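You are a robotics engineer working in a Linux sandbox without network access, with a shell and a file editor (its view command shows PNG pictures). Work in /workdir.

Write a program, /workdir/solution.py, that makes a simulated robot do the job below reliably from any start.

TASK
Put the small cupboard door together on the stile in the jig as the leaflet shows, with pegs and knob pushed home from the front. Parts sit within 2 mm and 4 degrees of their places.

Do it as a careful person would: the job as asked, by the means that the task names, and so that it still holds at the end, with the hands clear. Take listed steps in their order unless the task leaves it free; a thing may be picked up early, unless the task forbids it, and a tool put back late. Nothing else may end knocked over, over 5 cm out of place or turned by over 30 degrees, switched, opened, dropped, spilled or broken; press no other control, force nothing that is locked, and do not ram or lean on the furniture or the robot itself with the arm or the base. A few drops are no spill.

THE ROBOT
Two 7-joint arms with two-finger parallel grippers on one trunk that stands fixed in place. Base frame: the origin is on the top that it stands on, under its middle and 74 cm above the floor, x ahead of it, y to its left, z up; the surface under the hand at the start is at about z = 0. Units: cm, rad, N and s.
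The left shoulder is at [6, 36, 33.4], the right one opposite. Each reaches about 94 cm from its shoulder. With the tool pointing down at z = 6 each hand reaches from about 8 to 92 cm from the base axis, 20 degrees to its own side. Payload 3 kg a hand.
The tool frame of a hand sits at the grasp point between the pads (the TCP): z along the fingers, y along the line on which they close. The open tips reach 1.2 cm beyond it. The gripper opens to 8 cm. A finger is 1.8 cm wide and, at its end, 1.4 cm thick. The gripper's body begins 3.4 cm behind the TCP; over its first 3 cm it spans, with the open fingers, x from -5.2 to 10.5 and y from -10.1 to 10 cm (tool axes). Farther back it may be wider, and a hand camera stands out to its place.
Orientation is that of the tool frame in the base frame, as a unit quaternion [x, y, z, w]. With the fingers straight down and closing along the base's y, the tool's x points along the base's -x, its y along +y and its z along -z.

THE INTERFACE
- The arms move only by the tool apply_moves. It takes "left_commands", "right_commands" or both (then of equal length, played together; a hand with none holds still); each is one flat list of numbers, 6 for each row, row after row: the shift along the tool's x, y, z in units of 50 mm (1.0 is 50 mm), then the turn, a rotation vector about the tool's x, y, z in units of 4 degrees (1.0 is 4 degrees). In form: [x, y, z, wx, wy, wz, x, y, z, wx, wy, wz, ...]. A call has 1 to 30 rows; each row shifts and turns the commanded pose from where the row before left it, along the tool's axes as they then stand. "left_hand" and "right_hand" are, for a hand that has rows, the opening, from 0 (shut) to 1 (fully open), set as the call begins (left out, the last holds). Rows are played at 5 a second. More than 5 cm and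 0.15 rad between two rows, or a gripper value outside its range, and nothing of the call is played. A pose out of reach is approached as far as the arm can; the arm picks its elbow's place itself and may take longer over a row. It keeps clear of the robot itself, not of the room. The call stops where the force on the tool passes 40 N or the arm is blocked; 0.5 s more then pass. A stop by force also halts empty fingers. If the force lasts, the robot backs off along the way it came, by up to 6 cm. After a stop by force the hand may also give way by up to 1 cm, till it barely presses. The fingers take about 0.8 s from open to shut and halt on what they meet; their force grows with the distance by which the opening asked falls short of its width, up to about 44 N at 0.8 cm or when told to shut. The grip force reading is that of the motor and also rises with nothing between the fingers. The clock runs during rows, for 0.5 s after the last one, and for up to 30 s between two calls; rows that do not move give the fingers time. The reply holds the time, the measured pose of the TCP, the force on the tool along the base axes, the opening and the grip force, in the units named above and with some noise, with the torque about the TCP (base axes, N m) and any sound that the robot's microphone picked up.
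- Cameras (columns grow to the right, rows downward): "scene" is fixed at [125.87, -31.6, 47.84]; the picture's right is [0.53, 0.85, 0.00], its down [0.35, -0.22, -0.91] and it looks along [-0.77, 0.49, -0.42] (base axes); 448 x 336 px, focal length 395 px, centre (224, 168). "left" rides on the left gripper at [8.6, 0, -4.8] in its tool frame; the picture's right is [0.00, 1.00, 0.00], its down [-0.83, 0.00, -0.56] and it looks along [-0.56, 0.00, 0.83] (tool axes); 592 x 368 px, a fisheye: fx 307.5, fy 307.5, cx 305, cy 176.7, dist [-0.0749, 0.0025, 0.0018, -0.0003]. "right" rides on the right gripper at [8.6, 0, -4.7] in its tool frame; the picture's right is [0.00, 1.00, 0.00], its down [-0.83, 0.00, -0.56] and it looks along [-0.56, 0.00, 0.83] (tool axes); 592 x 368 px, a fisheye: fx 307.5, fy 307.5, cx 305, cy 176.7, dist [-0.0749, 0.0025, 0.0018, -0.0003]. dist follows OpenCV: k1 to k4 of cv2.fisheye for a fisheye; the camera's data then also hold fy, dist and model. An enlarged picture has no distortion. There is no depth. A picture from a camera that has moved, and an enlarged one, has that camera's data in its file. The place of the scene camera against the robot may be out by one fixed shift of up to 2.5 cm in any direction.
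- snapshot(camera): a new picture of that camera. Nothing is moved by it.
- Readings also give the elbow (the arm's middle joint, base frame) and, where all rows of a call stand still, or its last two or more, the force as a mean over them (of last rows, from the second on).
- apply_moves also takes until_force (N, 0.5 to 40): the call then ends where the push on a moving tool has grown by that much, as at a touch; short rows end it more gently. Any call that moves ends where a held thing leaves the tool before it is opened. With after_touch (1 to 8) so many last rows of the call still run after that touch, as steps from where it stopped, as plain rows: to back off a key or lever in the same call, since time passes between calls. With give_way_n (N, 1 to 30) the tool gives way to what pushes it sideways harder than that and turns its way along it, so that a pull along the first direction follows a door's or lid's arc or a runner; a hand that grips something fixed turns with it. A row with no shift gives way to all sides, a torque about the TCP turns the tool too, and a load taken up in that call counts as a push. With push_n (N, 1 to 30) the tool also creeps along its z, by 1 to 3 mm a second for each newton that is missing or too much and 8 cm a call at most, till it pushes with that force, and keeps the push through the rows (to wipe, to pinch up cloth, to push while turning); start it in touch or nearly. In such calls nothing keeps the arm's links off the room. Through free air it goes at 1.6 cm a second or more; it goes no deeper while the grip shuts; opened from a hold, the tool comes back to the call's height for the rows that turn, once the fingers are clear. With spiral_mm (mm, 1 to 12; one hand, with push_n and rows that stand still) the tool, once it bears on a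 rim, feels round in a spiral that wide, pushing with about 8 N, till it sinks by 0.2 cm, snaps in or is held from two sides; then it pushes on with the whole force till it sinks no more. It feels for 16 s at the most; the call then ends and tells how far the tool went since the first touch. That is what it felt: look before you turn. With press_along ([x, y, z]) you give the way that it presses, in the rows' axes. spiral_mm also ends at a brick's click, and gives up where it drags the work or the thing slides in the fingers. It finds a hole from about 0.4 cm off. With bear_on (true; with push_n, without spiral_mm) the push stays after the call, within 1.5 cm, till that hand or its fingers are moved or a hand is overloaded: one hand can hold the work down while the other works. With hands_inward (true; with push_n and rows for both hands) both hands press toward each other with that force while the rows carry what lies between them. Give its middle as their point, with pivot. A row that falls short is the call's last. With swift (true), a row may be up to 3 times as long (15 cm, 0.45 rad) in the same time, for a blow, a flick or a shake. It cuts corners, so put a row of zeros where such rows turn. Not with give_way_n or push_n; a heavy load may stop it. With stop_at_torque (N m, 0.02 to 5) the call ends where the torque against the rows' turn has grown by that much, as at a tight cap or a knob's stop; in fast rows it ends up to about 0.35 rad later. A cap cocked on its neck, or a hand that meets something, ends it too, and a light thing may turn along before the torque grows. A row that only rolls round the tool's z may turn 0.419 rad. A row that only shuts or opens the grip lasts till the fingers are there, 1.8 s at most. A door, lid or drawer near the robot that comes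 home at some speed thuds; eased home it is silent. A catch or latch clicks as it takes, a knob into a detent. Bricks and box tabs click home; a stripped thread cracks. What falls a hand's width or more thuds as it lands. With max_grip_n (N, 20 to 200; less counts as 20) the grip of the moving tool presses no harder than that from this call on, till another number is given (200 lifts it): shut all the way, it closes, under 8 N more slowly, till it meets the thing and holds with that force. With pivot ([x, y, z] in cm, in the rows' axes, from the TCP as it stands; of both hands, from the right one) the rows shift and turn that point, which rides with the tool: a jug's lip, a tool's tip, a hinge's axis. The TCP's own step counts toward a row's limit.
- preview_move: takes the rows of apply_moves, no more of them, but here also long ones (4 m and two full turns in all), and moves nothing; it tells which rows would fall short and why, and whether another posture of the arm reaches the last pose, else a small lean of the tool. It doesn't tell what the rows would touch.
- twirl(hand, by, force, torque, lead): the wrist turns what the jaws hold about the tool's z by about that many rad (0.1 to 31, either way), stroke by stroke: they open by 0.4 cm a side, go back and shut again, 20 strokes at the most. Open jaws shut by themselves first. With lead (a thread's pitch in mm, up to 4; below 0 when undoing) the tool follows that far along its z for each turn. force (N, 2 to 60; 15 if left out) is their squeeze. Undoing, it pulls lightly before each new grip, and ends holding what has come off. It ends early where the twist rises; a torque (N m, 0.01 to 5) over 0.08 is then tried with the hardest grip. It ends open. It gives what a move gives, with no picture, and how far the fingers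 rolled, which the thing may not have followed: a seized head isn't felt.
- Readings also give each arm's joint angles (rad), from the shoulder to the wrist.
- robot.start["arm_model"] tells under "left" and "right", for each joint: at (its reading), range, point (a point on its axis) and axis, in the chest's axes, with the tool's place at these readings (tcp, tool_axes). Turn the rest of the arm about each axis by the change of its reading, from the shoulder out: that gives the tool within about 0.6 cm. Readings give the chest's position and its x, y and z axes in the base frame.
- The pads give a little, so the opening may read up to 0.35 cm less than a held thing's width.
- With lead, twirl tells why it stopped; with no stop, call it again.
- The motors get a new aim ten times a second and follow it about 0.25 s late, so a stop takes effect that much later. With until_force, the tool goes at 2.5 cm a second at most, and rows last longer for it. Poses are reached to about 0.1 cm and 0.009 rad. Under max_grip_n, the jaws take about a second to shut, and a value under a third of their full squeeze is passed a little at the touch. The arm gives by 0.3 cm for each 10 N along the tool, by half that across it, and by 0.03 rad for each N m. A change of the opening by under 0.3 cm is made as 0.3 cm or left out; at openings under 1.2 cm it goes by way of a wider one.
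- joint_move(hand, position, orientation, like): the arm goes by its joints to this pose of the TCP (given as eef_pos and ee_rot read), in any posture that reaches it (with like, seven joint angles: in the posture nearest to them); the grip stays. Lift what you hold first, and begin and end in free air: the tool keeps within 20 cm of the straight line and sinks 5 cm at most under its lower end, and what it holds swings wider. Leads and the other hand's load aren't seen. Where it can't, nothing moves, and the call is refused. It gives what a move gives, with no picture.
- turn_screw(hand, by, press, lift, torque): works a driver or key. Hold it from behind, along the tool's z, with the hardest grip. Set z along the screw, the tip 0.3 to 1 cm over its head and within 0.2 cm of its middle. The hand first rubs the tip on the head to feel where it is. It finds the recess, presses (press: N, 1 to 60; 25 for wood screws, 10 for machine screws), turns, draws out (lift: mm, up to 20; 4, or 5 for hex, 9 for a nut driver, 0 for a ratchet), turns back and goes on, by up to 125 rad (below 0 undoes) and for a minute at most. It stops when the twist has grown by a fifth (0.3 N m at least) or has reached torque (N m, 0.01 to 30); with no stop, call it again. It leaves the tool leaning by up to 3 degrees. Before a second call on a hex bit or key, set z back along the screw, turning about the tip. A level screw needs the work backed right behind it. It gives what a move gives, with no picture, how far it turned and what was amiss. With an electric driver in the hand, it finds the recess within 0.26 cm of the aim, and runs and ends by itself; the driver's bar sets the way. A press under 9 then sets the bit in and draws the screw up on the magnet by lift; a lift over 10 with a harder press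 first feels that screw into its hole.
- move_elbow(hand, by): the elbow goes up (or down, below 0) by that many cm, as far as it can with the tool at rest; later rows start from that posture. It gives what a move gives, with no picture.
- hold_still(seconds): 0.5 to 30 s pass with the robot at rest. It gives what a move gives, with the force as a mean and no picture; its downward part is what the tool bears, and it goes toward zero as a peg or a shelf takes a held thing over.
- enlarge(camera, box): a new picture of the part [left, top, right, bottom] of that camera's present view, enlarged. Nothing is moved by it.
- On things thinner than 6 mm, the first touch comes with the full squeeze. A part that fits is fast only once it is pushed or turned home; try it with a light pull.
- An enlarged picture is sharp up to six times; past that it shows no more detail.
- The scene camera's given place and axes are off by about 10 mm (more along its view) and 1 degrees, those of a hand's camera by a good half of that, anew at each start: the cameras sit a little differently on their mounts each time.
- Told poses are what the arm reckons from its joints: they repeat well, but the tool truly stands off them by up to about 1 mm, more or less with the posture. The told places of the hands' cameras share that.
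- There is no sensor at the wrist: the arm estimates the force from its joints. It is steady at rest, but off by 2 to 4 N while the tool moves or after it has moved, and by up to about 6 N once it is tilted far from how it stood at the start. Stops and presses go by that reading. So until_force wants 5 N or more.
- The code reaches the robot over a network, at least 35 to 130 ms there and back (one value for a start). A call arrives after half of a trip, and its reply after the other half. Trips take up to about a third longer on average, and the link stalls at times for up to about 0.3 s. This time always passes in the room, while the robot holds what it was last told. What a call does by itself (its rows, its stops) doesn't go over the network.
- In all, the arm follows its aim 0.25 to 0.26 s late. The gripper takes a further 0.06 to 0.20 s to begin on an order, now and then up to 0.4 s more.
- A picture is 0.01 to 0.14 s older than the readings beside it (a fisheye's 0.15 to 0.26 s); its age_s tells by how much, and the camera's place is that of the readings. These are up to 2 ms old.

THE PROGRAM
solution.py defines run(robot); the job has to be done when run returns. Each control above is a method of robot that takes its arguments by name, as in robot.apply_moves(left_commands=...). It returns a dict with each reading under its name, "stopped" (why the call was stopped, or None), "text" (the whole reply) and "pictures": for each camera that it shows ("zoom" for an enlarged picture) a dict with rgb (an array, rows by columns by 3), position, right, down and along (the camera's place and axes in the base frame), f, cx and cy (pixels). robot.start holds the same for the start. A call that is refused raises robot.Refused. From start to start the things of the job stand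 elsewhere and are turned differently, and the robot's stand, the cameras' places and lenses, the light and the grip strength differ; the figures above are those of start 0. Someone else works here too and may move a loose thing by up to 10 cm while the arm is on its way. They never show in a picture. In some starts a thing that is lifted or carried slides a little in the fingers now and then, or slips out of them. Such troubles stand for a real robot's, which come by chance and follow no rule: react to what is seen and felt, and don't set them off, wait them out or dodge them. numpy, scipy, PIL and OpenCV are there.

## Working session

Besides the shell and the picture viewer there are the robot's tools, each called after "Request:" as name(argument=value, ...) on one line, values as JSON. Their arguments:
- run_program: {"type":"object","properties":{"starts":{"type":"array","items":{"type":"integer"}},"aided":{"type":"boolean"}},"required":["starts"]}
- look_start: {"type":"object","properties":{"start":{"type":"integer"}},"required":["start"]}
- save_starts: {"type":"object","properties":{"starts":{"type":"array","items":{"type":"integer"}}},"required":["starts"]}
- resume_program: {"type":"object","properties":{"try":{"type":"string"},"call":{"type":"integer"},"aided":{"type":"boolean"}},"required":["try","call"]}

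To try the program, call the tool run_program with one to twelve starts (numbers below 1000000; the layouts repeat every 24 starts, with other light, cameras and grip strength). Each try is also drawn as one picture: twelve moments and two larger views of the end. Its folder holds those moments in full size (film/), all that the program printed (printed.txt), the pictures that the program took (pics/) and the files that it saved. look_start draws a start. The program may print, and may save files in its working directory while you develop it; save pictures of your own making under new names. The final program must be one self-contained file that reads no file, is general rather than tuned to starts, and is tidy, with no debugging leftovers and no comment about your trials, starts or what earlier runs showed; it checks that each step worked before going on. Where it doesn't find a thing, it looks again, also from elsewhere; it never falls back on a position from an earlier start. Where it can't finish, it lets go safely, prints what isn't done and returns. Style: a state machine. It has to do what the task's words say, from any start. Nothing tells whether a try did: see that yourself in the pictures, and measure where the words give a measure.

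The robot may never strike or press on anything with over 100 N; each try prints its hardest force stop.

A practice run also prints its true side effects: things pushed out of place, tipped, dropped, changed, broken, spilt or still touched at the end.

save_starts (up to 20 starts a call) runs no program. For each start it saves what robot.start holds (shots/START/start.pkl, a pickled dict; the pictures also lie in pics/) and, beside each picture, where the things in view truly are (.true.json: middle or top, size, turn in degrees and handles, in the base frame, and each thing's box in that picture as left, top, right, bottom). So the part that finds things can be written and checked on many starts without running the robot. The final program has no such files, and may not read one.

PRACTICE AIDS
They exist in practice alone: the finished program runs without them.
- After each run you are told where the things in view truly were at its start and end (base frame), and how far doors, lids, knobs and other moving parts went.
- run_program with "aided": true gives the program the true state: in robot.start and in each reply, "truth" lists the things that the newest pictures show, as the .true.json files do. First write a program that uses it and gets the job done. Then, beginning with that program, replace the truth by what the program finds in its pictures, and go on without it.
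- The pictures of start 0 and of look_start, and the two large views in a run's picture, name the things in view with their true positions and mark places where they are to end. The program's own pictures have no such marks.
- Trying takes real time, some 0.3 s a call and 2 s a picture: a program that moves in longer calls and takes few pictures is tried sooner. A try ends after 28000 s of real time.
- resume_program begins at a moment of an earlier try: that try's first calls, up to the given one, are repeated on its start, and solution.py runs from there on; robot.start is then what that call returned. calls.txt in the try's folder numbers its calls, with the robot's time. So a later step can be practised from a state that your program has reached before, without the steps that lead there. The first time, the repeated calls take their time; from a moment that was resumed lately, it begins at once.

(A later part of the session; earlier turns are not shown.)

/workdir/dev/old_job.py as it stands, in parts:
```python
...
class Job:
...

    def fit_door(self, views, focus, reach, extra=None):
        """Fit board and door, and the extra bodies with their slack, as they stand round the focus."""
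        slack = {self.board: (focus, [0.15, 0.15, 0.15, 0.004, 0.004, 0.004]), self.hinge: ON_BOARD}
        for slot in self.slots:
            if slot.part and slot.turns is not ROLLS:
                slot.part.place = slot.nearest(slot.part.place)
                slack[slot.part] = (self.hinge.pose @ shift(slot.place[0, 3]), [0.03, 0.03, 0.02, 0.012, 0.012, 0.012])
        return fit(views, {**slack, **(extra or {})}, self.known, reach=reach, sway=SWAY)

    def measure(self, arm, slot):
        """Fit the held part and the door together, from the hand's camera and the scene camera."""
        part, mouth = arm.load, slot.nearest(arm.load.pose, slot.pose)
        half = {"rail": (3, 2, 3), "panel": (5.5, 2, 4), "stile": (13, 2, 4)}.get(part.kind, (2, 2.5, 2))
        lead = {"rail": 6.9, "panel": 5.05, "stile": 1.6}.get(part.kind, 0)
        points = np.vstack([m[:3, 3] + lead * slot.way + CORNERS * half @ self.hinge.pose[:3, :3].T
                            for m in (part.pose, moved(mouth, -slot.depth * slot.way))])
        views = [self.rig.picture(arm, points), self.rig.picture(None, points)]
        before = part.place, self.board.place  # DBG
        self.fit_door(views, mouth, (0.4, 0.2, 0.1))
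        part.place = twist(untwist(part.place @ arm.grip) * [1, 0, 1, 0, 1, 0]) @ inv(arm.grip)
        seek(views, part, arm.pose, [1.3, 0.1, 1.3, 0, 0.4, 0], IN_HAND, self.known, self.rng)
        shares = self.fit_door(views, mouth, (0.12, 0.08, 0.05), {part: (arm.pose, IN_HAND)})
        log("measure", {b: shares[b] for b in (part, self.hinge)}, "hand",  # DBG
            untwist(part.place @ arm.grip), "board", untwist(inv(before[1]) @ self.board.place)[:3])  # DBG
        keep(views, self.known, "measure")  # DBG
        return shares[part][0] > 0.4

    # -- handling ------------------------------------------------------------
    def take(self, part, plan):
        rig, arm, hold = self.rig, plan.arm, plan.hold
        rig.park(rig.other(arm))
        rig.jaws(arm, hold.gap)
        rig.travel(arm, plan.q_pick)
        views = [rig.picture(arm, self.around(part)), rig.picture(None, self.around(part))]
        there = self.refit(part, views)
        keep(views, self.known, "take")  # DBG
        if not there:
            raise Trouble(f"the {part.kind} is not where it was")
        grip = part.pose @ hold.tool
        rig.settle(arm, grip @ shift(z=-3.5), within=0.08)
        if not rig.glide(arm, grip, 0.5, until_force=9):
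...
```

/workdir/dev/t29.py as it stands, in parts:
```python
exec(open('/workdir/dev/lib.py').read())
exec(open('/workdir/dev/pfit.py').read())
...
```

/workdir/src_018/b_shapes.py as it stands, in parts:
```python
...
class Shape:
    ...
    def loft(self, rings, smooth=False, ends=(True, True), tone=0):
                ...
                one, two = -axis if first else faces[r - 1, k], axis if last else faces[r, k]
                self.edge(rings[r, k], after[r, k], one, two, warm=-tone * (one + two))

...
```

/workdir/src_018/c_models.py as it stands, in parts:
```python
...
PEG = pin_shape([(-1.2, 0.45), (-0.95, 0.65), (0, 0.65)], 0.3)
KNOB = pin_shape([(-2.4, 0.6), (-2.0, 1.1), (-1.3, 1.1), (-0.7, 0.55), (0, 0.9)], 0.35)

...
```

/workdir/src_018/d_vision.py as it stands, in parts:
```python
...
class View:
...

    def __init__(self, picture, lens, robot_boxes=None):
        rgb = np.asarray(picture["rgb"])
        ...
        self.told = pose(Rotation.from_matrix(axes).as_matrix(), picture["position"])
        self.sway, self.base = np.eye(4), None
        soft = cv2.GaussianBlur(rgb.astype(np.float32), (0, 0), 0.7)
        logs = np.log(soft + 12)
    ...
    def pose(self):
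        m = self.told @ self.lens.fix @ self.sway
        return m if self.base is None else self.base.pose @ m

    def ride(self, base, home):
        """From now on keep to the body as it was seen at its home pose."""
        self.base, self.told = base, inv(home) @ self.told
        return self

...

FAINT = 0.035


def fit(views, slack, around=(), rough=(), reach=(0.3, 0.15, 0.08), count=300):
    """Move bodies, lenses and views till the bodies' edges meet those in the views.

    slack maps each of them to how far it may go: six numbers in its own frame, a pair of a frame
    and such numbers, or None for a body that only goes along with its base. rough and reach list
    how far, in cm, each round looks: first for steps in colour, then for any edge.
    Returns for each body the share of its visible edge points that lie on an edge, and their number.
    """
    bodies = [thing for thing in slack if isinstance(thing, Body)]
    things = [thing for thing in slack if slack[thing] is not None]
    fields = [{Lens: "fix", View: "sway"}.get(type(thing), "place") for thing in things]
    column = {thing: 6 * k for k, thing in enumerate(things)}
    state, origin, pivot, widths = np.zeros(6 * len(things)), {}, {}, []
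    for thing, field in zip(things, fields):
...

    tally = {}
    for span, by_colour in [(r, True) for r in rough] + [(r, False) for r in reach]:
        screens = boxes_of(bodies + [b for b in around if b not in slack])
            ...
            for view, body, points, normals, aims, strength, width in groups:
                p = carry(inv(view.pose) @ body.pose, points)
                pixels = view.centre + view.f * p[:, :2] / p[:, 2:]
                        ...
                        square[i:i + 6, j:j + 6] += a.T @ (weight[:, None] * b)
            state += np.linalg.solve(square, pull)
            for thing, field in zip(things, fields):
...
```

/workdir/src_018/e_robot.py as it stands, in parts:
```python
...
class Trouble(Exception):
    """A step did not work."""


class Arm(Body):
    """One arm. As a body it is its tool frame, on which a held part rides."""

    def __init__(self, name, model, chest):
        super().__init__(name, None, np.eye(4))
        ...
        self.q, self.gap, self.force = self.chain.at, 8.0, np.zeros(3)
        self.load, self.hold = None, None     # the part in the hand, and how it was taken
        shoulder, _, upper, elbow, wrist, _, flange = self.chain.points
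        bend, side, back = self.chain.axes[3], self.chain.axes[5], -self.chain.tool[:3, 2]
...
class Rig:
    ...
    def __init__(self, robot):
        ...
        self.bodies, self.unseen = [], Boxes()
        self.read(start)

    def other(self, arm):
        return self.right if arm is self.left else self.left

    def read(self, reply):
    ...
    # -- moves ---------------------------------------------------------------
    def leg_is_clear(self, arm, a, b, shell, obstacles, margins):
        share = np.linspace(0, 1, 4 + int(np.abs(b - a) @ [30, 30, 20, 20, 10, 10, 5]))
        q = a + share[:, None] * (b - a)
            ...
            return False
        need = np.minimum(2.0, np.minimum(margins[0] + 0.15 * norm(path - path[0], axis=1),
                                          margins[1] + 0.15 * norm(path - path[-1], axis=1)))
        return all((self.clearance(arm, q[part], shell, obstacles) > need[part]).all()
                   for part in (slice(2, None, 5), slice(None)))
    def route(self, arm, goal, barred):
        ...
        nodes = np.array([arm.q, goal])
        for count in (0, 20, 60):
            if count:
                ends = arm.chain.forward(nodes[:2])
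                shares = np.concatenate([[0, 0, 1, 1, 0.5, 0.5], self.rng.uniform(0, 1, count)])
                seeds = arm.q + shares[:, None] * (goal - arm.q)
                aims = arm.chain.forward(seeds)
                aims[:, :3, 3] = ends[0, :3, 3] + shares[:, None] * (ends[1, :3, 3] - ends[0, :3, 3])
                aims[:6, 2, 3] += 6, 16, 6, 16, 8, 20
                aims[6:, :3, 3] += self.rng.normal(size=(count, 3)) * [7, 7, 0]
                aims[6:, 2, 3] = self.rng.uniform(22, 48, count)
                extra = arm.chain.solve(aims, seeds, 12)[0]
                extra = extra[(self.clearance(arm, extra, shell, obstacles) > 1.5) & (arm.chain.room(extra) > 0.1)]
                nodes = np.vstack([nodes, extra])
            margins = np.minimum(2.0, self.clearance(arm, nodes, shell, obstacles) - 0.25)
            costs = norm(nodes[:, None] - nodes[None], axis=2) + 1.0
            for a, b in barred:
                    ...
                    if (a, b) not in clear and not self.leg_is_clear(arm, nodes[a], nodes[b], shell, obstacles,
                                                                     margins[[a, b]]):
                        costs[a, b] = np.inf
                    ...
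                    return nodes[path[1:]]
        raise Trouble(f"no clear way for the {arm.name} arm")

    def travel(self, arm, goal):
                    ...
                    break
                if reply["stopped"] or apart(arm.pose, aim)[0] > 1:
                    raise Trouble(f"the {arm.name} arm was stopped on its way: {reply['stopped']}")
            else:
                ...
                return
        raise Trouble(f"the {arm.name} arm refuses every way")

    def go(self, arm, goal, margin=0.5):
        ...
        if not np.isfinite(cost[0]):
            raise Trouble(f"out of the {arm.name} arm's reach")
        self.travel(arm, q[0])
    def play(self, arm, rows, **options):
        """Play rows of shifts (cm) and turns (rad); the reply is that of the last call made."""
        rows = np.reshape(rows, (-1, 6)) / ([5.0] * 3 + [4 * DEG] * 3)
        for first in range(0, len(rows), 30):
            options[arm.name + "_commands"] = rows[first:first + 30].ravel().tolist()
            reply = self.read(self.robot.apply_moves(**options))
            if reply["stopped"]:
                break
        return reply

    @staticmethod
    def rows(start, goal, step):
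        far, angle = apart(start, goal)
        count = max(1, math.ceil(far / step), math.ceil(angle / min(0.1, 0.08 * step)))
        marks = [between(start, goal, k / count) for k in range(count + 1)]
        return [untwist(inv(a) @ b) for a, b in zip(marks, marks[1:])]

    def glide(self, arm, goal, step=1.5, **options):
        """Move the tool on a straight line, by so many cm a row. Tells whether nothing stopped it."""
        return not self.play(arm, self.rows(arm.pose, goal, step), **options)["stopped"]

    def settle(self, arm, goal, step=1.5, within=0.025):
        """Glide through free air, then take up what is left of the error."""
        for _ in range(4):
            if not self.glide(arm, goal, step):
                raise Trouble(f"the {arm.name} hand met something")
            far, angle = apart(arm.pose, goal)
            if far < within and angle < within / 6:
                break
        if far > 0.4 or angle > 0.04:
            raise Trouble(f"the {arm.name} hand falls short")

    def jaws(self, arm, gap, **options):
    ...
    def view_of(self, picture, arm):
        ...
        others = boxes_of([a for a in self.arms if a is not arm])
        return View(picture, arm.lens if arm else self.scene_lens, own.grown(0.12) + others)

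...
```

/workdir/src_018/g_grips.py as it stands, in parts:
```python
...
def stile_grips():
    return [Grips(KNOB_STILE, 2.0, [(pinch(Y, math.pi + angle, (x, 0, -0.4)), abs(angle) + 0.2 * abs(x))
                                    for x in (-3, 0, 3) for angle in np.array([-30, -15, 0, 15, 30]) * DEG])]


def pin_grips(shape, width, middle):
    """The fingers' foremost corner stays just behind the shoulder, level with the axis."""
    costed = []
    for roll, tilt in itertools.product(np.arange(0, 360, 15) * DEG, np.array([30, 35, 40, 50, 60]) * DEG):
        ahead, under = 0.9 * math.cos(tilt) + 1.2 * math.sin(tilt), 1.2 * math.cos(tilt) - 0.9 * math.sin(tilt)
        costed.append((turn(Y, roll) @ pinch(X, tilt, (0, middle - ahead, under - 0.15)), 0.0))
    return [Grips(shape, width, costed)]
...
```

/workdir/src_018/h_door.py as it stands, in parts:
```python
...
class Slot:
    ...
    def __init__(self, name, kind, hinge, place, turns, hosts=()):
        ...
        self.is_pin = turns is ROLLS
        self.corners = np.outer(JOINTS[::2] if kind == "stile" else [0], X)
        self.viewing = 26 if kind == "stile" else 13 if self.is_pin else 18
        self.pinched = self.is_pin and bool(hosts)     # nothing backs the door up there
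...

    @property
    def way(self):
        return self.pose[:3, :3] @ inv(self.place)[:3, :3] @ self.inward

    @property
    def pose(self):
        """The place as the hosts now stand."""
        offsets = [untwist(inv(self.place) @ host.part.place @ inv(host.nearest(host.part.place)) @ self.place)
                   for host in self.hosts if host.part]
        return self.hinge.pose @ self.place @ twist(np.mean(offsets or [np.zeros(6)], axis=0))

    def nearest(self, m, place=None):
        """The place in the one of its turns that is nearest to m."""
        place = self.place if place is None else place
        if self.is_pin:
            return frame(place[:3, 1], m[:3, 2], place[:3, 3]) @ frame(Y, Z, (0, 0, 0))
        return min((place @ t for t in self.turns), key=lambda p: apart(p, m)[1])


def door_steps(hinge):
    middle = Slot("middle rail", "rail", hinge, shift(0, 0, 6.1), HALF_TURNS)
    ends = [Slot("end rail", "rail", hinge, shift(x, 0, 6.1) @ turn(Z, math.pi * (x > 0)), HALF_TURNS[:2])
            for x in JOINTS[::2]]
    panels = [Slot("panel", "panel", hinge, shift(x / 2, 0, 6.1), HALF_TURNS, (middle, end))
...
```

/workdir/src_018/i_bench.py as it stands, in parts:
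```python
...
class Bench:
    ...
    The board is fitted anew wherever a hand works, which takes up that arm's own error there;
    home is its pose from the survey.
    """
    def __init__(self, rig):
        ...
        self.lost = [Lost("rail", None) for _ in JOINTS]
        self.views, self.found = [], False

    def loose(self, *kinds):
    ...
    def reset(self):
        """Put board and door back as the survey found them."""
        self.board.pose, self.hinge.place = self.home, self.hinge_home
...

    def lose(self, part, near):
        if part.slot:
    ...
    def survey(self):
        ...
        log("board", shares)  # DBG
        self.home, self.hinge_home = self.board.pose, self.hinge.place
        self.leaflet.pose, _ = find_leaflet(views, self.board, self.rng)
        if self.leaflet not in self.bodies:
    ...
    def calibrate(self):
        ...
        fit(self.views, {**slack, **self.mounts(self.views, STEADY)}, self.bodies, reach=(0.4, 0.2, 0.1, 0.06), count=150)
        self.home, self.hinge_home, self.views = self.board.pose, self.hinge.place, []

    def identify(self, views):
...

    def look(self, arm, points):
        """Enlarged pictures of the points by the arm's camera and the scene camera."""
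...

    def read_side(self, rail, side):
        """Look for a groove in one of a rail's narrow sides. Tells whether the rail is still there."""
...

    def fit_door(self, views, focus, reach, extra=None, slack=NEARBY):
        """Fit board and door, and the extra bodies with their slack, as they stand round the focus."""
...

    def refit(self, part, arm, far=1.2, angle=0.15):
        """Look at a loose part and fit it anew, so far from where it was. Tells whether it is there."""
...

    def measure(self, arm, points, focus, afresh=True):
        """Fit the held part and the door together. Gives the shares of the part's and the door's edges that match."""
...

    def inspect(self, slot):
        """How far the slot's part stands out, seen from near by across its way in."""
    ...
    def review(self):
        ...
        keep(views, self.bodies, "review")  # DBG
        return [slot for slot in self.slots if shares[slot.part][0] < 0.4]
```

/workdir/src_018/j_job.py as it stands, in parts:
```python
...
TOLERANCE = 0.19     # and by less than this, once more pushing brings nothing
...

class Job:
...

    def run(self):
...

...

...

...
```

```bash
cd /workdir; cat > dev/p1.py <<'E'
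exec(open('dev/ed.py').read())
sub('src/b_shapes.py',
"self.edge(rings[r, k], after[r, k], one, two, warm=-tone * (one + two))","self.edge(rings[r, k], after[r, k], one, two, smooth, -tone * (one + two))")
sub('src/c_models.py',
"[(-2.4, 0.6), (-2.0, 1.1), (-1.3, 1.1), (-0.7, 0.55), (0, 0.9)]","[(-2.4, 0.58), (-2.0, 1.1), (-1.3, 1.1), (-0.7, 0.55), (-0.15, 0.8), (0, 0.8)]")
sub('src/d_vision.py',
"def __init__(self, picture, lens, robot_boxes=None):","def __init__(self, picture, lens, robot_boxes=None, hands=()):",
"        self.sway, self.base = np.eye(4), None\n","        self.sway, self.base, self.home = np.eye(4), None, None\n        self.hands = {hand: hand.place for hand in hands}\n",
"""        m = self.told @ self.lens.fix @ self.sway
        return m if self.base is None else self.base.pose @ m
""","""        m = self.told @ self.lens.fix @ self.sway
        return m if self.base is None else self.base.pose @ inv(self.home) @ m
""",
"        self.base, self.told = base, inv(home) @ self.told\n","        self.base, self.home = base, home\n",
"""FAINT = 0.035

""","""FAINT = 0.035


def relived(views):
    \"\"\"Each view in turn, with the hands put back to where they were when it was taken.\"\"\"
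    for view in views:
        now = {hand: hand.place for hand in view.hands}
        for hand in now:
            hand.place = view.hands[hand]
        try:
            yield view
        finally:
            for hand in now:
                hand.place = now[hand]

""")
s=open('src/d_vision.py').read()
a=s.index("    tally = {}\n"); b=s.index("            state += np.linalg.solve(square, pull)")
s=s[:a]+'''    def sightings(view, span, by_colour):
        """For each body, points on its edges, their normals, and the edges in the view that may be theirs."""
        screens = boxes_of(bodies + [b for b in around if b not in slack])
        for body in bodies:
            points, normals = view.outline(body, screens, count, by_colour)
            if len(points) >= 4:
                world = carry(body.pose, points)
                pixels, _ = view.project(world)
                width = max(3.0, span * view.f / np.median(norm(world - view.eye, axis=1)))
                offsets, strength = view.edges_near(pixels, normals, width, by_colour)
                yield body, points, normals, (pixels * normals).sum(axis=1)[:, None] + offsets, strength, width

    tally = {}
    for span, by_colour in [(r, True) for r in rough] + [(r, False) for r in reach]:
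        groups = {view: list(sightings(view, span, by_colour)) for view in relived(views)}
        for share in (0.7, 0.5, 0.3, 0.2) if things else (0.2,):
            square, pull = np.diag(stiffness), -stiffness * state
            tally = {body: np.zeros(2) for body in bodies}
            for view, (body, points, normals, aims, strength, width) in ((v, g) for v in relived(views) for g in groups[v]):
'''+s[s.index("                p = carry(inv(view.pose) @ body.pose, points)"):]
open('src/d_vision.py','w').write(s)

sub('src/e_robot.py',
"        self.load, self.hold = None, None     # the part in the hand, and how it was taken\n",
"        self.aim = None                       # the pose last commanded, from which rows go on\n        self.load, self.hold = None, None     # the part in the hand, and how it was taken\n",
"""        self.read(start)

""","""        self.read(start)
        for arm in self.arms:
            arm.aim = arm.pose

""",
"""    def leg_is_clear(self, arm, a, b, shell, obstacles, margins):
""","""    def leg_is_clear(self, arm, a, b, shell, obstacles, margins, most):
""",
"""        need = np.minimum(2.0, np.minimum(margins[0] + 0.15 * norm(path - path[0], axis=1),
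                                          margins[1] + 0.15 * norm(path - path[-1], axis=1)))
""","""        need = np.minimum(most, np.minimum(margins[0] + 0.1 * norm(path - path[0], axis=1),
                                           margins[1] + 0.1 * norm(path - path[-1], axis=1)))
""",
"        for count in (0, 20, 60):\n","        for count, most in ((0, 2.0), (20, 2.0), (40, 1.5), (60, 1.0)):\n",
"""                shares = np.concatenate([[0, 0, 1, 1, 0.5, 0.5], self.rng.uniform(0, 1, count)])
""","""                shares = np.concatenate([[0, 1, 0, 1, 0, 1, 0.5, 0.5], self.rng.uniform(0, 1, count)])
""",
"""                aims[:6, 2, 3] += 6, 16, 6, 16, 8, 20
                aims[6:, :3, 3] += self.rng.normal(size=(count, 3)) * [7, 7, 0]
                aims[6:, 2, 3] = self.rng.uniform(22, 48, count)
""","""                aims[:2] = ends @ shift(z=-4 - 0.1 * count)
                aims[2:8, 2, 3] += 6, 6, 16, 16, 8, 20
                aims[8:, :3, 3] += self.rng.normal(size=(count, 3)) * [7, 7, 0]
                aims[8:, 2, 3] = self.rng.uniform(22, 48, count)
""",
"            margins = np.minimum(2.0, self.clearance(arm, nodes, shell, obstacles) - 0.25)\n",
"            margins = np.minimum(most / 2, self.clearance(arm, nodes, shell, obstacles) - 0.25)\n",
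"                                                                     margins[[a, b]]):","                                                                     margins[[a, b]], most):",
"""                if reply["stopped"] or apart(arm.pose, aim)[0] > 1:
                    raise""","""                arm.aim = aim
                if reply["stopped"] or apart(arm.pose, aim)[0] > 1:
                    arm.aim = arm.pose
                    raise""",
"""        rows = np.reshape(rows, (-1, 6)) / ([5.0] * 3 + [4 * DEG] * 3)
        for first in range(0, len(rows), 30):
            options[arm.name + "_commands"] = rows[first:first + 30].ravel().tolist()
            reply = self.read(self.robot.apply_moves(**options))
            if reply["stopped"]:
                break
        return reply
""","""        rows = np.reshape(rows, (-1, 6))
        for some in np.split(rows, range(30, len(rows), 30)):
            options[arm.name + "_commands"] = (some / ([5.0] * 3 + [4 * DEG] * 3)).ravel().tolist()
            reply = self.read(self.robot.apply_moves(**options))
            start, arm.aim = arm.aim, functools.reduce(np.matmul, twist(some), arm.aim)
            if "row's line" in (reply["stopped"] or ""):
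                way = arm.aim[:3, 3] - start[:3, 3]
                arm.aim = between(start, arm.aim, (arm.middle - start[:3, 3]) @ way / max(way @ way, 1e-6))
            elif reply["stopped"] or "push_n" in options:
                arm.aim = arm.pose
            log("aim?", arm.name, untwist(inv(arm.aim) @ arm.pose)) if apart(arm.aim, arm.pose)[0] > 0.15 and "until_force" not in options else None  # DBG
            if reply["stopped"]:
                break
        return reply
""",
"self.rows(arm.pose, goal, step), **options)","self.rows(arm.aim, goal, step), **options)",
'''    def settle(self, arm, goal, step=1.5, within=0.025):
        """Glide through free air, then take up what is left of the error."""
        for _ in range(4):
            if not self.glide(arm, goal, step):
                raise Trouble(f"the {arm.name} hand met something")
            far, angle = apart(arm.pose, goal)
            if far < within and angle < within / 6:
                break
        if far > 0.4 or angle > 0.04:
            raise Trouble(f"the {arm.name} hand falls short")
''','''    def settle(self, arm, goal, step=1.5):
        """Glide through free air, and see that the tool is there."""
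        for _ in range(3):
            if not self.glide(arm, goal, step):
                raise Trouble(f"the {arm.name} hand met something")
            far, angle = apart(arm.pose, goal)
            if far < 0.14 and angle < 0.014:
                return
            arm.aim = arm.pose
        if far > 0.4 or angle > 0.04:
            raise Trouble(f"the {arm.name} hand falls short")
''',
"own.grown(0.12) + others)","own.grown(0.12) + others, self.arms)")
E
python3 dev/p1.py; grep -n "within=" src/*.py | cut -c1-140; python3 - <<'E'
exec(open('/workdir/dev/lib.py').read())
for n,kw,r in records('/workdir/runs/018_start3'):
    if not isinstance(r,str) and r.get('stopped') and "row's" in r['text']: print(repr(r['stopped'])); break
E
```

```text
src/f_find.py:213:def find_parts(kind, shape, wanted, views, board, known, rng, near=None, within=60):
src/j_job.py:190:        rig.settle(arm, moved(touch, 0.8 * Z), within=0.1)
src/j_job.py:207:        rig.settle(arm, moved(grip, before), within=0.08)
src/j_job.py:210:        rig.settle(arm, grip, 0.5, within=0.06)
src/j_job.py:242:        rig.settle(arm, moved(goal, (3.2 if part.kind == "panel" else 1.2) * Z), within=0.05)
src/j_job.py:260:        self.rig.settle(arm, moved(self.tool_for(slot.depth + ahead), afresh * axes @ slot.aside), within=0.06)
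src/j_job.py:379:            rig.settle(arm, tool(*way) @ shift(z=-4), within=0.08)
src/j_job.py:382:            rig.settle(arm, tool(*way), 0.5, within=0.06)
"stopped in row 8 (left hand): the force on the tool changed by as much as was asked; the commanded pose now lies on the row's line, as far along as the tool got"
```

```bash
cd /workdir; sed -i -E 's/, within=0\.[0-9]+\)/)/' src/j_job.py; cat > dev/p2.py <<'E'
exec(open('dev/ed.py').read())
sub('src/g_grips.py',
'''    return [Grips(KNOB_STILE, 2.0, [(pinch(Y, math.pi + angle, (x, 0, -0.4)), abs(angle) + 0.2 * abs(x))
                                    for x in (-3, 0, 3) for angle in np.array([-30, -15, 0, 15, 30]) * DEG])]
''','''    def rows(spots, angles):
        return [(pinch(Y, math.pi + a * DEG, (x, 0, -0.4)), abs(a) * DEG + 0.2 * abs(x)) for x, a in grid(spots, angles)]

    return [Grips(KNOB_STILE, 2.0, rows((-3, 0, 3), range(-30, 31, 15))),
            Grips(KNOB_STILE, 2.0, rows((-12, -10, -8, -6, 6, 8, 10, 12), range(-75, 76, 15)), sure=False)]
''',
'''    """The fingers' foremost corner stays just behind the shoulder, level with the axis."""''','''    """The fingers' foremost corner stays just behind the shoulder, a little beyond the axis."""''',
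"np.array([30, 35, 40, 50, 60]) * DEG):","np.array([0, 10, 20, 30, 35, 40, 50, 60]) * DEG):",
"(0, middle - ahead, under - 0.15)), 0.0))","(0, middle - ahead, under - max(0.15, 0.45 - 1.4 * tilt))), 0.0))")
sub('src/h_door.py',
'''        self.corners = np.outer(JOINTS[::2] if kind == "stile" else [0], X)
''','''        self.corners = np.outer({"stile": JOINTS[::2], "panel": both(3.5)}.get(kind, [0]), X)
''',
'''    @property
    def way(self):
        return self.pose[:3, :3] @ inv(self.place)[:3, :3] @ self.inward

    @property
    def pose(self):
        """The place as the hosts now stand."""
        offsets = [untwist(inv(self.place) @ host.part.place @ inv(host.nearest(host.part.place)) @ self.place)
                   for host in self.hosts if host.part]
        return self.hinge.pose @ self.place @ twist(np.mean(offsets or [np.zeros(6)], axis=0))
''','''    @property
    def way(self):
        return self.hinge.pose[:3, :3] @ self.inward

    @property
    def mouth(self):
        """Where the part's leading end begins to go in."""
        return self.pose[:3, 3] + (self.lead - self.depth) * self.way

    @property
    def pose(self):
        """The place, shifted and swung to suit the hosts as they now stand at its mouth."""
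        hosts, mouth = [h for h in self.hosts if h.part], self.place[:3, 3] + (self.lead - self.depth) * self.inward
        if not hosts:
            return self.hinge.pose @ self.place
        spots = [mouth if self.is_pin else np.append(h.place[0, 3], mouth[1:]) for h in hosts]
        offs = np.array([carry(h.part.place @ inv(h.nearest(h.part.place)), s) - s for h, s in zip(hosts, spots)])
        along = np.array(spots)[:, 0] - mouth[0]
        swing = along @ offs[:, 1] / (along @ along + 10)
        offs[:, 1] -= swing * along
        middle = (offs.min(axis=0) + offs.max(axis=0)) / 2
        return self.hinge.pose @ shift(*mouth + middle) @ turn(Z, swing) @ shift(*-mouth) @ self.place
''')
s=open('src/i_bench.py').read()
a=s.index("    def look(self, arm, points):"); b=s.index("    def read_side(")
s=s[:a]+'''    def look(self, arm, points, helper=None):
        """Enlarged pictures of the points by the arm's camera, the scene camera and the helper's camera."""
        others = [None, helper] if helper else [None]
        return [self.rig.picture(arm, points)] + [self.rig.picture(a, points).ride(self.board, self.home) for a in others]

    def post_helper(self, arm, slot, tools):
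        """Bring the other hand's camera to see the slot from another side, clear of the arm at these poses.

        Gives that hand, or None.
        """
        rig, helper, target = self.rig, self.rig.other(arm), slot.mouth - 0.8 * slot.way
        postures, _ = arm.chain.solve(np.array(tools), [arm.q] * len(tools), 12)
        swept = [(HAND + fingers(arm.gap + 0.9)).at(tool) + arm.limbs(q) for tool, q in zip(tools, postures)]
        screens = self.others(arm.load) + swept[0]
        marks = np.vstack([slot.mouth + slot.corners @ self.hinge.pose[:3, :3].T - back * slot.way for back in (0.3, 0.9, 1.6)])
        sights = unit(target - np.array([(tools[0] @ CAMERA_MOUNT)[:3, 3], rig.cameras["scene"]["position"]]))
        ways = directions(range(0, 360, 15), (5, 20, 35, 50))
        eyes = np.vstack([target + far * slot.viewing * ways for far in (1.1, 1.5, 1.9)])
        ways = unit(eyes - target)
        hidden = np.array([screens.hide(eye, marks).mean() for eye in eyes])
        costs = (3 * (ways @ slot.way) ** 2 + (ways @ sights.T) ** 2 @ [2, 1] + 4 * hidden
                 + 0.06 * norm(eyes - target, axis=1) + self.rng.uniform(0, 0.4, len(eyes)))
        order = [k for k in np.argsort(costs) if hidden[k] < 0.4 and HAND.only([5]).distances is not None
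                 and screens.distances(eyes[k:k + 1]).min() > 5]
        order = order[:10] + order[10:100:3]
        rig.unseen = sum(swept, Boxes()).grown(1.0)
        try:
            q, cost = rig.viewpoint(helper, target, eyes[order], costs[order]) if order else (None, np.inf)
            if np.isfinite(cost):
                rig.travel(helper, q)
                log("helper", round(cost, 1), carry(inv(self.hinge.pose), (helper.pose @ CAMERA_MOUNT)[:3, 3]) - carry(inv(self.hinge.pose), target))  # DBG
                return helper
        except Trouble as trouble:
            if "stopped" in str(trouble):
                raise
        finally:
            rig.unseen = Boxes()
        log("no helper", len(order))  # DBG
        return None

'''.replace(" and HAND.only([5]).distances is not None\n                 and"," and")+s[b:]
a=s.index("    def fit_door("); b=s.index("    def refit(")
s=s[:a]+'''    def fit_door(self, views, focus, reach, extra=None):
        """Fit board and door, and the extra bodies with their slack, as they stand round the focus."""
        slack = {self.board: (focus, NEARBY), self.hinge: ON_BOARD, **{view: SWAY for view in views if view.base}}
        for slot in self.slots:
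            if slot.done and not slot.is_pin:
                slot.part.place = slot.nearest(slot.part.place)
                slack[slot.part] = (self.hinge.pose @ shift(slot.place[0, 3]), IN_JOINT)
        return fit(views, {**slack, **(extra or {})}, self.bodies, reach=reach)

    def locate(self, view, focus, door):
        """Fit the board to one hand camera's view, from several starts across it."""
        trials = []
        for step in sorted(0.22 * grid((0, -1, 1), (0, -1, 1)), key=norm):
            self.board.pose = moved(self.home, view.pose[:3, :2] @ step)
            shares = fit([view], {self.board: (focus, NEARBY), **dict.fromkeys(door)}, self.bodies,
                         reach=(0.2, 0.1, 0.06), count=120)
            drift = norm(carry(self.board.pose @ inv(self.home), focus[:3, 3]) - focus[:3, 3])
            trials.append((overall(shares.values()) - 0.2 * drift, self.board.pose))
            if trials[-1][0] > 0.85:
                break
        self.board.pose = max(trials, key=lambda trial: trial[0])[1]
        self.note = f"{trials[0][0]:.2f}>{max(t[0] for t in trials):.2f} {carry(inv(self.home) @ self.board.pose @ inv(self.home), focus[:3, 3]) - carry(inv(self.home), focus[:3, 3])}"  # DBG

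    def align(self, views, focus):
        """Fit board and door afresh, and tie the other cameras' views to them. Gives the share that matches."""
        self.reset()
        door = [self.hinge] + [slot.part for slot in self.slots if slot.done and not slot.is_pin]
        fit(views[1:2], {self.board: None, **dict.fromkeys(door), views[1]: NEARBY}, self.bodies,
            reach=(0.3, 0.15, 0.1), count=150)
        note = ""  # DBG
        for view in views[2:]:
            self.locate(view.ride(None, None), focus, door)
            view.ride(self.board, self.board.pose)
            note = "helper " + self.note  # DBG
        self.locate(views[0], focus, door)
        share = overall(self.fit_door(views, focus, (0.16, 0.08)).values())
        log("  align", round(share, 2), self.note, note)  # DBG
        return share

'''+s[b:]
a=s.index("    def measure("); b=s.index("    def inspect(")
s=s[:a]+'''    def measure(self, arm, views, focus, earlier=()):
        """Fit the held part and the door together, to the earlier views too unless the part has slid since.

        Gives the shares of the part's and the door's edges that match.
        """
        part, slack = arm.load, IN_HAND if arm.hold.sure else ASKEW
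        for view, before in zip(views[1:], earlier[1:]):
            view.home, view.sway = before.home, before.sway
        if not earlier or fit(views, {part: None}, self.bodies, reach=(0.1,))[part][0] < 0.65:
            earlier = []
            self.align(views, focus)
            seek(views, part, arm.pose, np.array(slack) * [4, 2, 4, 4, 6, 1], slack, self.bodies, self.rng)
        shares = self.fit_door(views + earlier, focus, (0.16, 0.08, 0.05), {part: (arm.pose, slack)})
        held, _ = shares.pop(part)
        log("measure", part.kind, round(held, 2), "door", round(overall(shares.values()), 2), "hand", untwist(part.place @ arm.hold.tool), len(earlier))  # DBG
        keep(views, self.bodies, "measure")  # DBG
        return held, overall(shares.values())

    def standing_out(self, slot, views):
        """How far the slot's part stands out of its place; None where the views don't show it there."""
        part, done, trials = slot.part, slot.done, []
        slot.done = False
        if self.align(views, slot.pose) < 0.45:
            raise Trouble("the door does not show clearly")
        place, way = slot.nearest(part.pose, slot.pose), slot.way
        for out in (0, 0.25, 0.5, 0.8, 1.1, 1.5, 1.9, 2.3):
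            part.pose, droop = moved(place, -out * way), slot.is_pin * min(out, 1.0)
            slack = (frame(way, X + Y + Z, slot.mouth), [0.03, 0.03, 0.2, 0.01 + 0.06 * droop, 0.01 + 0.06 * droop, 0.01])
            share, count = fit(views, {part: slack}, self.bodies, reach=(0.2 + 0.2 * droop, 0.12, 0.06), count=200)[part]
            trials.append((share * min(1, count / 30), part.place))
        share, part.place = max(trials, key=lambda trial: trial[0])
        slot.done = done
        out = max((place[:3, 3] - carry(part.pose, p) + place[:3, :3] @ p) @ way for p in slot.corners)
        log("out", slot.name, round(out, 3), [round(t[0], 2) for t in trials])  # DBG
        keep(views, self.bodies, "verify")  # DBG
        return out if share > 0.5 else None

'''+s[b:]
open('src/i_bench.py','w').write(s)
sub('src/i_bench.py',
"        return [slot for slot in self.slots if shares[slot.part][0] < 0.4]","        return [slot for slot in self.slots if shares[slot.part][0] < 0.5 and shares[slot.part][1] > 20]",
'''    def lose(self, part, near):''','''    def track(self):
        """Follow the board, which may have slid on the table, with the scene camera."""
        self.reset()
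        view = self.rig.picture(None, carry(self.home, grid((-36, 30), (-18, 18), (0, 8))))
        slack = {self.board: [0.5, 0.5, 0.001, 0.0001, 0.0001, 0.02], self.hinge: None}
        share, _ = fit([view], slack, self.bodies, reach=(0.8, 0.4, 0.2, 0.1))[self.board]
        if self.watched is None:
            self.watched = inv(self.home) @ self.board.pose
        now = self.board.pose @ inv(self.watched)
        log("track", round(share, 2), untwist(inv(self.home) @ now)[[0, 1, 5]]) if apart(self.home, now)[0] > 0.05 or share < 0.7 else None  # DBG
        if share > 0.55 and np.dot(apart(self.home, now), (1, 20)) > 0.1:
            self.home = now
        self.reset()

    def lose(self, part, near):''',
"        self.views, self.found = [], False\n","        self.views, self.found, self.watched = [], False, None     # watched: the scene camera's own error\n",
"        self.home, self.hinge_home = self.board.pose, self.hinge.place\n        self.leaflet.pose","        self.home, self.hinge_home, self.watched = self.board.pose, self.hinge.place, None\n        self.leaflet.pose",
"        self.home, self.hinge_home, self.views = self.board.pose, self.hinge.place, []\n","        self.home, self.hinge_home, self.views, self.watched = self.board.pose, self.hinge.place, [], None\n",
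"    home is its pose from the survey.","    home is its pose from the survey, kept up with the scene camera.",
'"""Put board and door back as the survey found them."""','"""Put board and door back at home."""')

s=open('src/j_job.py').read()
a=s.index("    def let_go("); b=s.index("    def verify(")
s=s[:a]+'''    def let_go(self, arm, base):
        """Ease off any push, open the fingers and draw the hand back."""
        if apart(arm.aim, arm.pose)[0] > 0.15:
            self.rig.glide(arm, arm.pose, 0.3)
        self.rig.jaws(arm, arm.gap + 0.9)
        arm.load.ride(base)
        arm.load = None
        self.rig.glide(arm, arm.aim @ shift(z=-BACK))

    def lay_down(self):
        rig, bench, part, arm, target = self.rig, self.bench, self.part, self.plan.arm, self.plan.target
        rig.park(rig.other(arm))
        rig.travel(arm, self.plan.q_place)
        self.feel_load(arm)
        target = inv(bench.board.pose) @ target
        bench.measure(arm, bench.look(arm, around(part)), bench.board.pose @ target)
        goal = bench.board.pose @ target @ inv(part.place)
        rig.settle(arm, moved(goal, (3.2 if part.kind == "panel" else 1.2) * Z))
        rig.glide(arm, moved(goal, -0.4 * Z), 0.3, until_force=6)
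        if abs(arm.middle[2] - goal[2, 3]) > 0.6:
            raise Trouble(f"the {part.kind} did not come to rest")
        self.let_go(arm, bench.board)
        part.place = target
        if not bench.refit(part, arm, 1.5, 0.3):
            bench.lose(part, part.middle)
        return State.CHOOSE

    def feel_load(self, arm):
        if arm.gap < arm.hold.width - 0.5:
            raise Trouble(f"the {self.part.kind} left the fingers")

    def tool_for(self, ahead):
        """The tool's pose with the held part so far before its place."""
        slot, part = self.slot, self.part
        return moved(slot.nearest(part.pose, slot.pose), -ahead * slot.way) @ inv(part.place)

    def gauge(self, arm, earlier=()):
        """Measure the held part against its place. Gives the new views."""
        slot, part, bench = self.slot, self.part, self.bench
        self.feel_load(arm)
        window = CORNERS * slot.window @ bench.hinge.pose[:3, :3].T
        tip = part.middle + min(slot.lead, (slot.mouth - part.middle) @ slot.way) * slot.way
        views = bench.look(arm, np.vstack([tip + window, slot.mouth + window]), self.helper)
        held, door = bench.measure(arm, views, shift(*slot.mouth), earlier)
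        if door < 0.5:
            bench.found = self.tries < 2
            raise Trouble("the door is not where it was")
        if held < 0.45:
            raise Trouble(f"the {part.kind} does not show in the hand")
        return views

    def left_to_go(self, arm):
        return (self.tool_for(0)[:3, 3] - arm.middle) @ self.slot.way

    def push(self, arm, aim, force, step=0.3):
        """Push the held part on till so much is left or the force is reached. Gives what is left."""
        start = moved(self.tool_for(0), (arm.aim[:3, 3] - self.tool_for(0)[:3, 3]) @ self.slot.way * self.slot.way)
        self.rig.glide(arm, moved(arm.aim, self.tool_for(aim)[:3, 3] - start[:3, 3]), step, until_force=force)
        self.feel_load(arm)
        left = self.left_to_go(arm)
        log("pushed", force, "left", round(left, 3), arm.force @ self.bench.hinge.pose[:3, :3], (arm.middle - self.tool_for(left)[:3, 3]) @ self.bench.hinge.pose[:3, :3])  # DBG
        return left

    def feel_in(self, arm):
        """Let the held part, which bears on a rim, feel round for its way in."""
        reply = self.rig.play(arm, np.zeros((3, 6)), push_n=10, spiral_mm=3.5,
                              press_along=(self.slot.way @ arm.pose[:3, :3]).tolist())
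        log("spiral", reply["text"].split("\\n")[-1][:200])  # DBG

    def enter(self, arm):
        """Push the held part in gently, and see that it has truly entered. Gives what is left."""
        slot, part = self.slot, self.part
        enough = 0.3 if part.kind == "panel" else 1.15 if slot.pinched else slot.depth - 0.45
        left = self.push(arm, 0.1, 7) if slot.pinched else self.push(arm, -0.4, 10)
        if left > enough and self.tries and not slot.pinched:
            self.feel_in(arm)
            left = self.push(arm, -0.4, 10)
        if left < enough:
            self.gauge(arm)
            left, (off, angle) = self.left_to_go(arm), apart(self.tool_for(self.left_to_go(arm)) @ part.place, part.pose)
            log("entered", round(left, 2), round(off, 2), round(angle, 3))  # DBG
            if left < enough + 0.1 and off < 0.35 and angle < 0.2:
                return left
        raise Trouble(f"the {part.kind} does not go in")

    def drive_home(self, arm, left):
        """Push harder on the held part, which has entered, and let go of it."""
        slot, part = self.slot, self.part
        for force in () if slot.pinched else (20, 30):
            if left > 0.08 or slot.is_pin and force == 20:
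                left = self.push(arm, -0.04 * force, force, 0.15)
        if left > (1.25 if slot.is_pin else 0.4):
            raise Trouble(f"the {part.kind} does not go home")
        slot.part, slot.plan, part.slot = part, self.plan, slot
        self.let_go(arm, self.bench.hinge)
        return State.PRESS if slot.pinched else State.VERIFY

    def insert(self):
        rig, bench, slot, arm = self.rig, self.bench, self.slot, self.plan.arm
        self.feel_load(arm)
        if apart(arm.pose, self.tool_for(slot.depth + 2))[0] > 1:
            rig.park(rig.other(arm))
            rig.travel(arm, self.plan.q_place)
        bench.reset()
        rig.settle(arm, moved(self.tool_for(slot.depth + 2), bench.hinge.pose[:3, :3] @ slot.aside))
        self.feel_load(arm)
        way_in = [self.tool_for(ahead) for ahead in np.linspace(slot.depth + 0.6, 0, 4)]
        self.helper = bench.post_helper(arm, slot, way_in + [way_in[-1] @ shift(z=-BACK)])
        views = self.gauge(arm)
        rig.settle(arm, self.tool_for(slot.depth + 0.7))
        self.gauge(arm, views)
        rig.settle(arm, self.tool_for(slot.depth + 0.4))
        if slot.kind == "panel" and self.push(arm, slot.depth - 2.0, 10) > slot.depth - 1.7:
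            raise Trouble("the panel does not pass between the tenons")
        return self.drive_home(arm, self.enter(arm))

'''+s[b:]
open('src/j_job.py','w').write(s)
sub('src/j_job.py',
"        self.slot = self.part = self.plan = self.trouble = None\n","        self.slot = self.part = self.plan = self.helper = self.trouble = None\n",
"SETBACKS = 10        # so many may come between one part going home and the next","SETBACKS = 14        # so many may come between one part going home and the next; a miss counts half",
"self.trouble, self.setbacks = trouble, self.setbacks + 1","self.trouble, self.setbacks = trouble, self.setbacks + (1 if self.state is State.INSERT else 2)",
"""            return State.SURVEY
        bench.reset()
""","""            return State.SURVEY
        bench.track()
""",
"""5 * np.maximum(0.5 - into, 0)
                    + 2 * (tools[:, 2, 0] > 0.5))""","""5 * np.maximum(0.5 - into, 0)
                    + 10 * np.maximum(into - 0.9, 0) * slot.is_pin + 2 * (tools[:, 2, 0] > 0.5))""",
"""        rig.settle(arm, grip, 0.5)
        rig.jaws(arm, 0)""","""        rig.jaws(arm, 0)""",
"""        out = bench.inspect(slot)
        if out is None:
            bench.lose""","""        bench.track()
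        out = bench.inspect(slot)
        if out is None and slot.pinched and slot.presses < 3:
            return State.PRESS
        if out is None:
            bench.lose""",
"""        slot.part = part.slot = None
        return self.drive_home(arm)""","""        slot.part = part.slot = None
        return self.drive_home(arm, slot.depth)""",
"""        self.bench.reset()
        ways = list""","""        self.bench.track()
        ways = list""")
s=open('src/j_job.py').read()
a=s.index("        if self.bench.standing_out(slot, self.bench.look(arm, around(part, 2.5)))"); b=s.index("    def check(")
s=s[:a]+'''        if self.bench.align(self.bench.look(arm, carry(slot.pose, CORNERS * [5, 4, 3])), slot.pose) < 0.45:
            raise Trouble("the door does not show clearly")
        rig.settle(arm, tool(*way) @ shift(z=-4))
        if not rig.glide(arm, tool(*way), 0.5, until_force=9):
            raise Trouble(f"the hand met something over the {slot.name}")
        rig.jaws(arm, 0)
        rig.read(rig.robot.hold_still(seconds=0.7))
        log("pinched", arm.name, arm.gap, width, arm.force @ self.bench.hinge.pose[:3, :3])  # DBG
        there = arm.gap > width - 0.5
        rig.jaws(arm, width + 2.0)
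        rig.glide(arm, arm.aim @ shift(z=-BACK))
        if not there:
            self.bench.lose(part, part.middle)
            raise Trouble(f"the {slot.name} is not in its hole")
        part.pose = slot.nearest(part.pose, slot.pose)
        return State.VERIFY

'''+s[b:]
open('src/j_job.py','w').write(s)
sub('src/j_job.py',
"""                rig.glide(arm, arm.pose @ shift(z=-BACK), until_force=15)
        return State.CHOOSE""","""                rig.glide(arm, arm.pose @ shift(z=-BACK), until_force=15)
        for arm in rig.arms:
            if not arm.load:
                with contextlib.suppress(Trouble):
                    rig.park(arm)
        return State.CHOOSE""",
"rig.glide(arm, moved(arm.pose, (self.left_to_go(arm) - slot.depth - 2) * slot.way), 0.6)","rig.glide(arm, moved(arm.aim, (self.left_to_go(arm) - slot.depth - 2) * slot.way), 0.6)")
E
python3 dev/p2.py && dev/build.sh; cat dev/world.py dev/t21.py
```

```text
2551 solution.py
exec(open('/workdir/dev/lib.py').read())
def true_rail(t):
    c=t['centre']; h=t['foot_top_z'][1]-t['foot_top_z'][0]; R=turn(Z,t['yaw']*DEG)
    if t['tilt']==0: return shift(*c)@R
    if abs(h-2)<.3: return shift(*c)@R@turn(X,90*DEG)
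    if abs(h-3.2)<.3: return shift(*c)@R@turn(Y,90*DEG)
def world(s):
    st=pickle.load(open(f'/workdir/shots/{s}/start.pkl','rb'))
    class R: start=st; Refused=KeyError
    job=Job(R); b=job.bench; B=b.home=b.board.pose=true_board(s); T=true_things(s)
    lf=[t for t in T if 'leaflet' in t['name']]
    L=shift(*lf[0]['centre'][:2],0)@turn(Z,lf[0]['yaw']*DEG)@shift(0,-9.65,0) if lf else B@shift(0,23,0)
    for d in SURVEYS:
        if not lf and int(d.split('start')[1])%24==s and glob.glob(d+'/found.pkl'): L=pickle.load(open(d+'/found.pkl','rb'))[0]
    b.leaflet.pose=L; b.bodies.append(b.leaflet); b.lost=[]; b.found=True
    for t in T:
        if 'rail' in t['name']:
            m=true_rail(t)
            if m is None: m=[x for x in pickle.load(open('/workdir/runs/009_start17/found.pkl','rb'))[1:] if norm(x[:3,3]-t['centre'])<1][0]
            r=Part('rail',inv(B)@m,b.board); r.shape=MIDDLE_RAIL if 'middle' in t['name'] else END_RAIL; b.bodies.append(r)
    for arm in job.rig.arms:
        q,c=job.rig.reachable(arm,frame(-Z,Y,arm.chain.points[0]*[1,1.35,0]+[33,0,46]),job.rig.shell(arm),job.rig.room,.5,24); arm.q=q[0]; arm.pose=arm.chain.forward(q)[0]
    return job
import sys; A=sys.argv[1:]
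exec(open('/workdir/dev/world.py').read())
def log(*a): pass
for s in map(int,A):
    job=world(s); b=job.bench; out=[]; t=time.process_time()
    for n in range(20):
        try: st=job.choose()
        except Trouble as e: out.append('!!'+str(e)); break
        if st is State.CHECK: break
        p=job.plan; part=job.part
        if st is State.SLIDE: out.append(f'slide{p.cost:.0f}'); part.pose=p.target
        elif job.slot is None: out.append(f'lay{"" if p.hold.sure else "?"}{p.cost:.0f}'); part.pose=p.target
        else:
            out.append(f'{job.slot.name[:3]}{p.arm.name[0].upper()}{p.cost:.0f}'); job.slot.part=part; job.slot.done=True; part.base=b.hinge; part.place=job.slot.nearest(inv(b.hinge.pose)@p.target)
    print(s,' '.join(out),round(time.process_time()-t),flush=True)
```

```bash
cd /workdir; export OMP_NUM_THREADS=1; cat > dev/p3.py <<'E'
exec(open('dev/ed.py').read())
sub('src/j_job.py',
"""        start = moved(self.tool_for(0), (arm.aim[:3, 3] - self.tool_for(0)[:3, 3]) @ self.slot.way * self.slot.way)
        self.rig.glide(arm, moved(arm.aim, self.tool_for(aim)[:3, 3] - start[:3, 3]), step, until_force=force)
""","""        way = self.slot.way
        self.rig.glide(arm, moved(arm.aim, (self.tool_for(aim) - arm.aim)[:3, 3] @ way * way), step, until_force=force)
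""",
"""        if arm.gap < arm.hold.width - 0.5:
            raise Trouble(f"the {self.part.kind} left the fingers")
""","""        if arm.gap < 0.3:
            raise Trouble(f"the {self.part.kind} left the fingers")
        if abs(arm.gap - arm.hold.width) > 0.5:
            arm.hold = arm.hold._replace(width=arm.gap, sure=False)
""",
"1.15 if slot.pinched else","1.26 if slot.pinched else",
"if left > (1.25 if slot.is_pin else 0.4):","if left > (1.4 if slot.is_pin else 0.4):",
"        if abs(arm.middle[2] - goal[2, 3]) > 0.6:\n","        if abs(arm.middle[2] - goal[2, 3]) > 0.6 and self.tries < 6:\n",
"""        views = self.gauge(arm)
""","""        views = self.gauge(arm)
        if room_along(HAND + fingers(arm.gap), self.tool_for(0.9 * slot.is_pin)[None], rig.room + bench.others(self.part),
                      -slot.depth * slot.way)[0] < -0.1:
            raise Trouble(f"the {self.part.kind} has slid too far in the fingers")
""",
"            except (Trouble, self.rig.robot.Refused) as trouble:\n","            except Exception as trouble:\n                log(__import__('traceback').format_exc()) if not isinstance(trouble, Trouble) else None  # DBG\n")
sub('src/e_robot.py',
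'''    """A step did not work."""

''','''    """A step did not work."""


class NoWay(Trouble):
    """An arm cannot get to where it should."""

''',
'raise Trouble(f"no clear way','raise NoWay(f"no clear way','raise Trouble(f"the {arm.name} arm refuses','raise NoWay(f"the {arm.name} arm refuses','raise Trouble(f"out of the','raise NoWay(f"out of the')
sub('src/i_bench.py',
"""        except Trouble as trouble:
            if "stopped" in str(trouble):
                raise
        finally:""","""        except NoWay:
            log("no way for the helper")  # DBG
            return None
        finally:""",
"""        if self.watched is None:
            self.watched = inv(self.home) @ self.board.pose
        now = self.board.pose @ inv(self.watched)
        log("track", round(share, 2), untwist(inv(self.home) @ now)[[0, 1, 5]]) if apart(self.home, now)[0] > 0.05 or share < 0.7 else None  # DBG
        if share > 0.55 and np.dot(apart(self.home, now), (1, 20)) > 0.1:
            self.home = now
""","""        log("track low", share) if share <= 0.55 else None  # DBG
        if share > 0.55:
            if self.watched is None:
                self.watched = inv(self.home) @ self.board.pose
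            now = self.board.pose @ inv(self.watched)
            if np.dot(apart(self.home, now), (1, 20)) > 0.1:
                log("track", round(share, 2), untwist(inv(self.home) @ now)[[0, 1, 5]])  # DBG
                self.home = now
""")
E
python3 dev/p3.py && dev/build.sh
cat > dev/t21.py <<'E'
import sys; A=sys.argv[1:]
exec(open('/workdir/dev/world.py').read())
def log(*a): pass
def put(arm,q): arm.q=q; arm.pose=arm.aim=arm.chain.forward(q)[0]
for s in map(int,A):
    job=world(s); b=job.bench; rig=job.rig; out=[]; t=time.process_time(); b.track=b.reset; Q={a:a.q for a in rig.arms}
    rig.travel=lambda arm,q:(rig.route(arm,q,[]),put(arm,q))
    for n in range(20):
        try: st=job.choose()
        except Trouble as e: out.append('!!'+str(e)); break
        if st is State.CHECK: break
        p=job.plan; part=job.part
        if st is State.SLIDE: out.append(f'slide{p.cost:.0f}'); part.pose=p.target
        elif job.slot is None: out.append(f'lay{"" if p.hold.sure else "?"}{p.cost:.0f}'); part.pose=p.target
        else:
            slot,arm=job.slot,p.arm; put(arm,p.q_place); part.base=arm; part.place=inv(p.hold.tool); arm.load=part; arm.gap=p.hold.width
            put(arm,arm.chain.solve(moved(job.tool_for(slot.depth+2),b.hinge.pose[:3,:3]@slot.aside),arm.q)[0][0])
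            w=[job.tool_for(a) for a in np.linspace(slot.depth+.6,0,4)]; h=b.post_helper(arm,slot,w+[w[-1]@shift(z=-BACK)])
            e=np.round((((h.pose@CAMERA_MOUNT)[:3,3]-slot.mouth)@b.hinge.pose[:3,:3])).astype(int) if h else 'NONE'
            out.append(f'{slot.name[:3]}{p.arm.name[0].upper()}{p.cost:.0f}{str(e).replace("  "," ")}'+(f'z{(w[0][:3,2]@b.hinge.pose[:3,:3]).round(1)}' if slot.is_pin and len(A)<3 else '')); arm.load=None; slot.part=part; slot.done=True; part.base=b.hinge; part.place=slot.nearest(inv(b.hinge.pose)@p.target)
            for a in rig.arms: put(a,Q[a])
    print(s,' '.join(out),round(time.process_time()-t),flush=True)
E
python3 dev/t21.py 23 5 & python3 dev/t21.py 3 12; wait
```

```text
2563 solution.py
23 midR2[ 30 -17  4] endL3[-26  7  3] endL3[-17 10  3] panR0[ 5 -19  3] panR0[ 5 -19  3] knoL0[-20 20  3] pegL2[-13 -1 15]z[-0.   0.6 -0.8] pegL2NONEz[-0.   0.6 -0.8] pegR2[24 -7 2]z[-0.  0. -1.] pegR1[24 -7 2]z[ 0. -0. -1.] knoR1[24 -7 2]z[-0.  0. -1.] 28
3 slide0 lay1 midR1[ 10 -17  3] endL4[-10 17  3] endL3[-17 10  3] panR0[ 5 -19  3] panR0[ 7 -26  3] knoL0[-19 19 11] pegL2[-13 -1 15]z[-0.   0.6 -0.8] pegL2[15 3 11]z[-0.   0.6 -0.8] pegL1[-18 -1  7]z[-0.   0.2 -1. ] pegR1[24 -7 2]z[ 0. -0. -1.] knoR1[22 -7 8]z[ 0.  0. -1.] 51
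5 lay?5 midL2[-17 10  3] endR3[ 23 -13  3] endR2NONE panR0[ 5 -19  3] panR0[ 7 -25 10] knoL0[-14 25  3] pegL2[-13 -1 15]z[-0.   0.6 -0.8] pegL2NONEz[-0.   0.6 -0.8] pegL2[-18 -1  7]z[-0.   0.2 -1. ] pegR1[24 -7 2]z[ 0.  0. -1.] knoR1[24 -7 2]z[-0.  0. -1.] 46
12 midL2[-14 14  3] endL2[-17 10  3] endL4[-28 16 12] panR0[ 13 -23  3] panR0[ 5 -19  3] knoL0[-14 25  3] pegL2[-13 -1 15]z[-0.   0.6 -0.8] pegL2[15 3 11]z[-0.   0.6 -0.8] pegR2[24 -7 2]z[ 0.  0. -1.] pegR1[24 -7 2]z[ 0.  0. -1.] knoR1[25 -1 2]z[ 0.  0. -1.] 35
```

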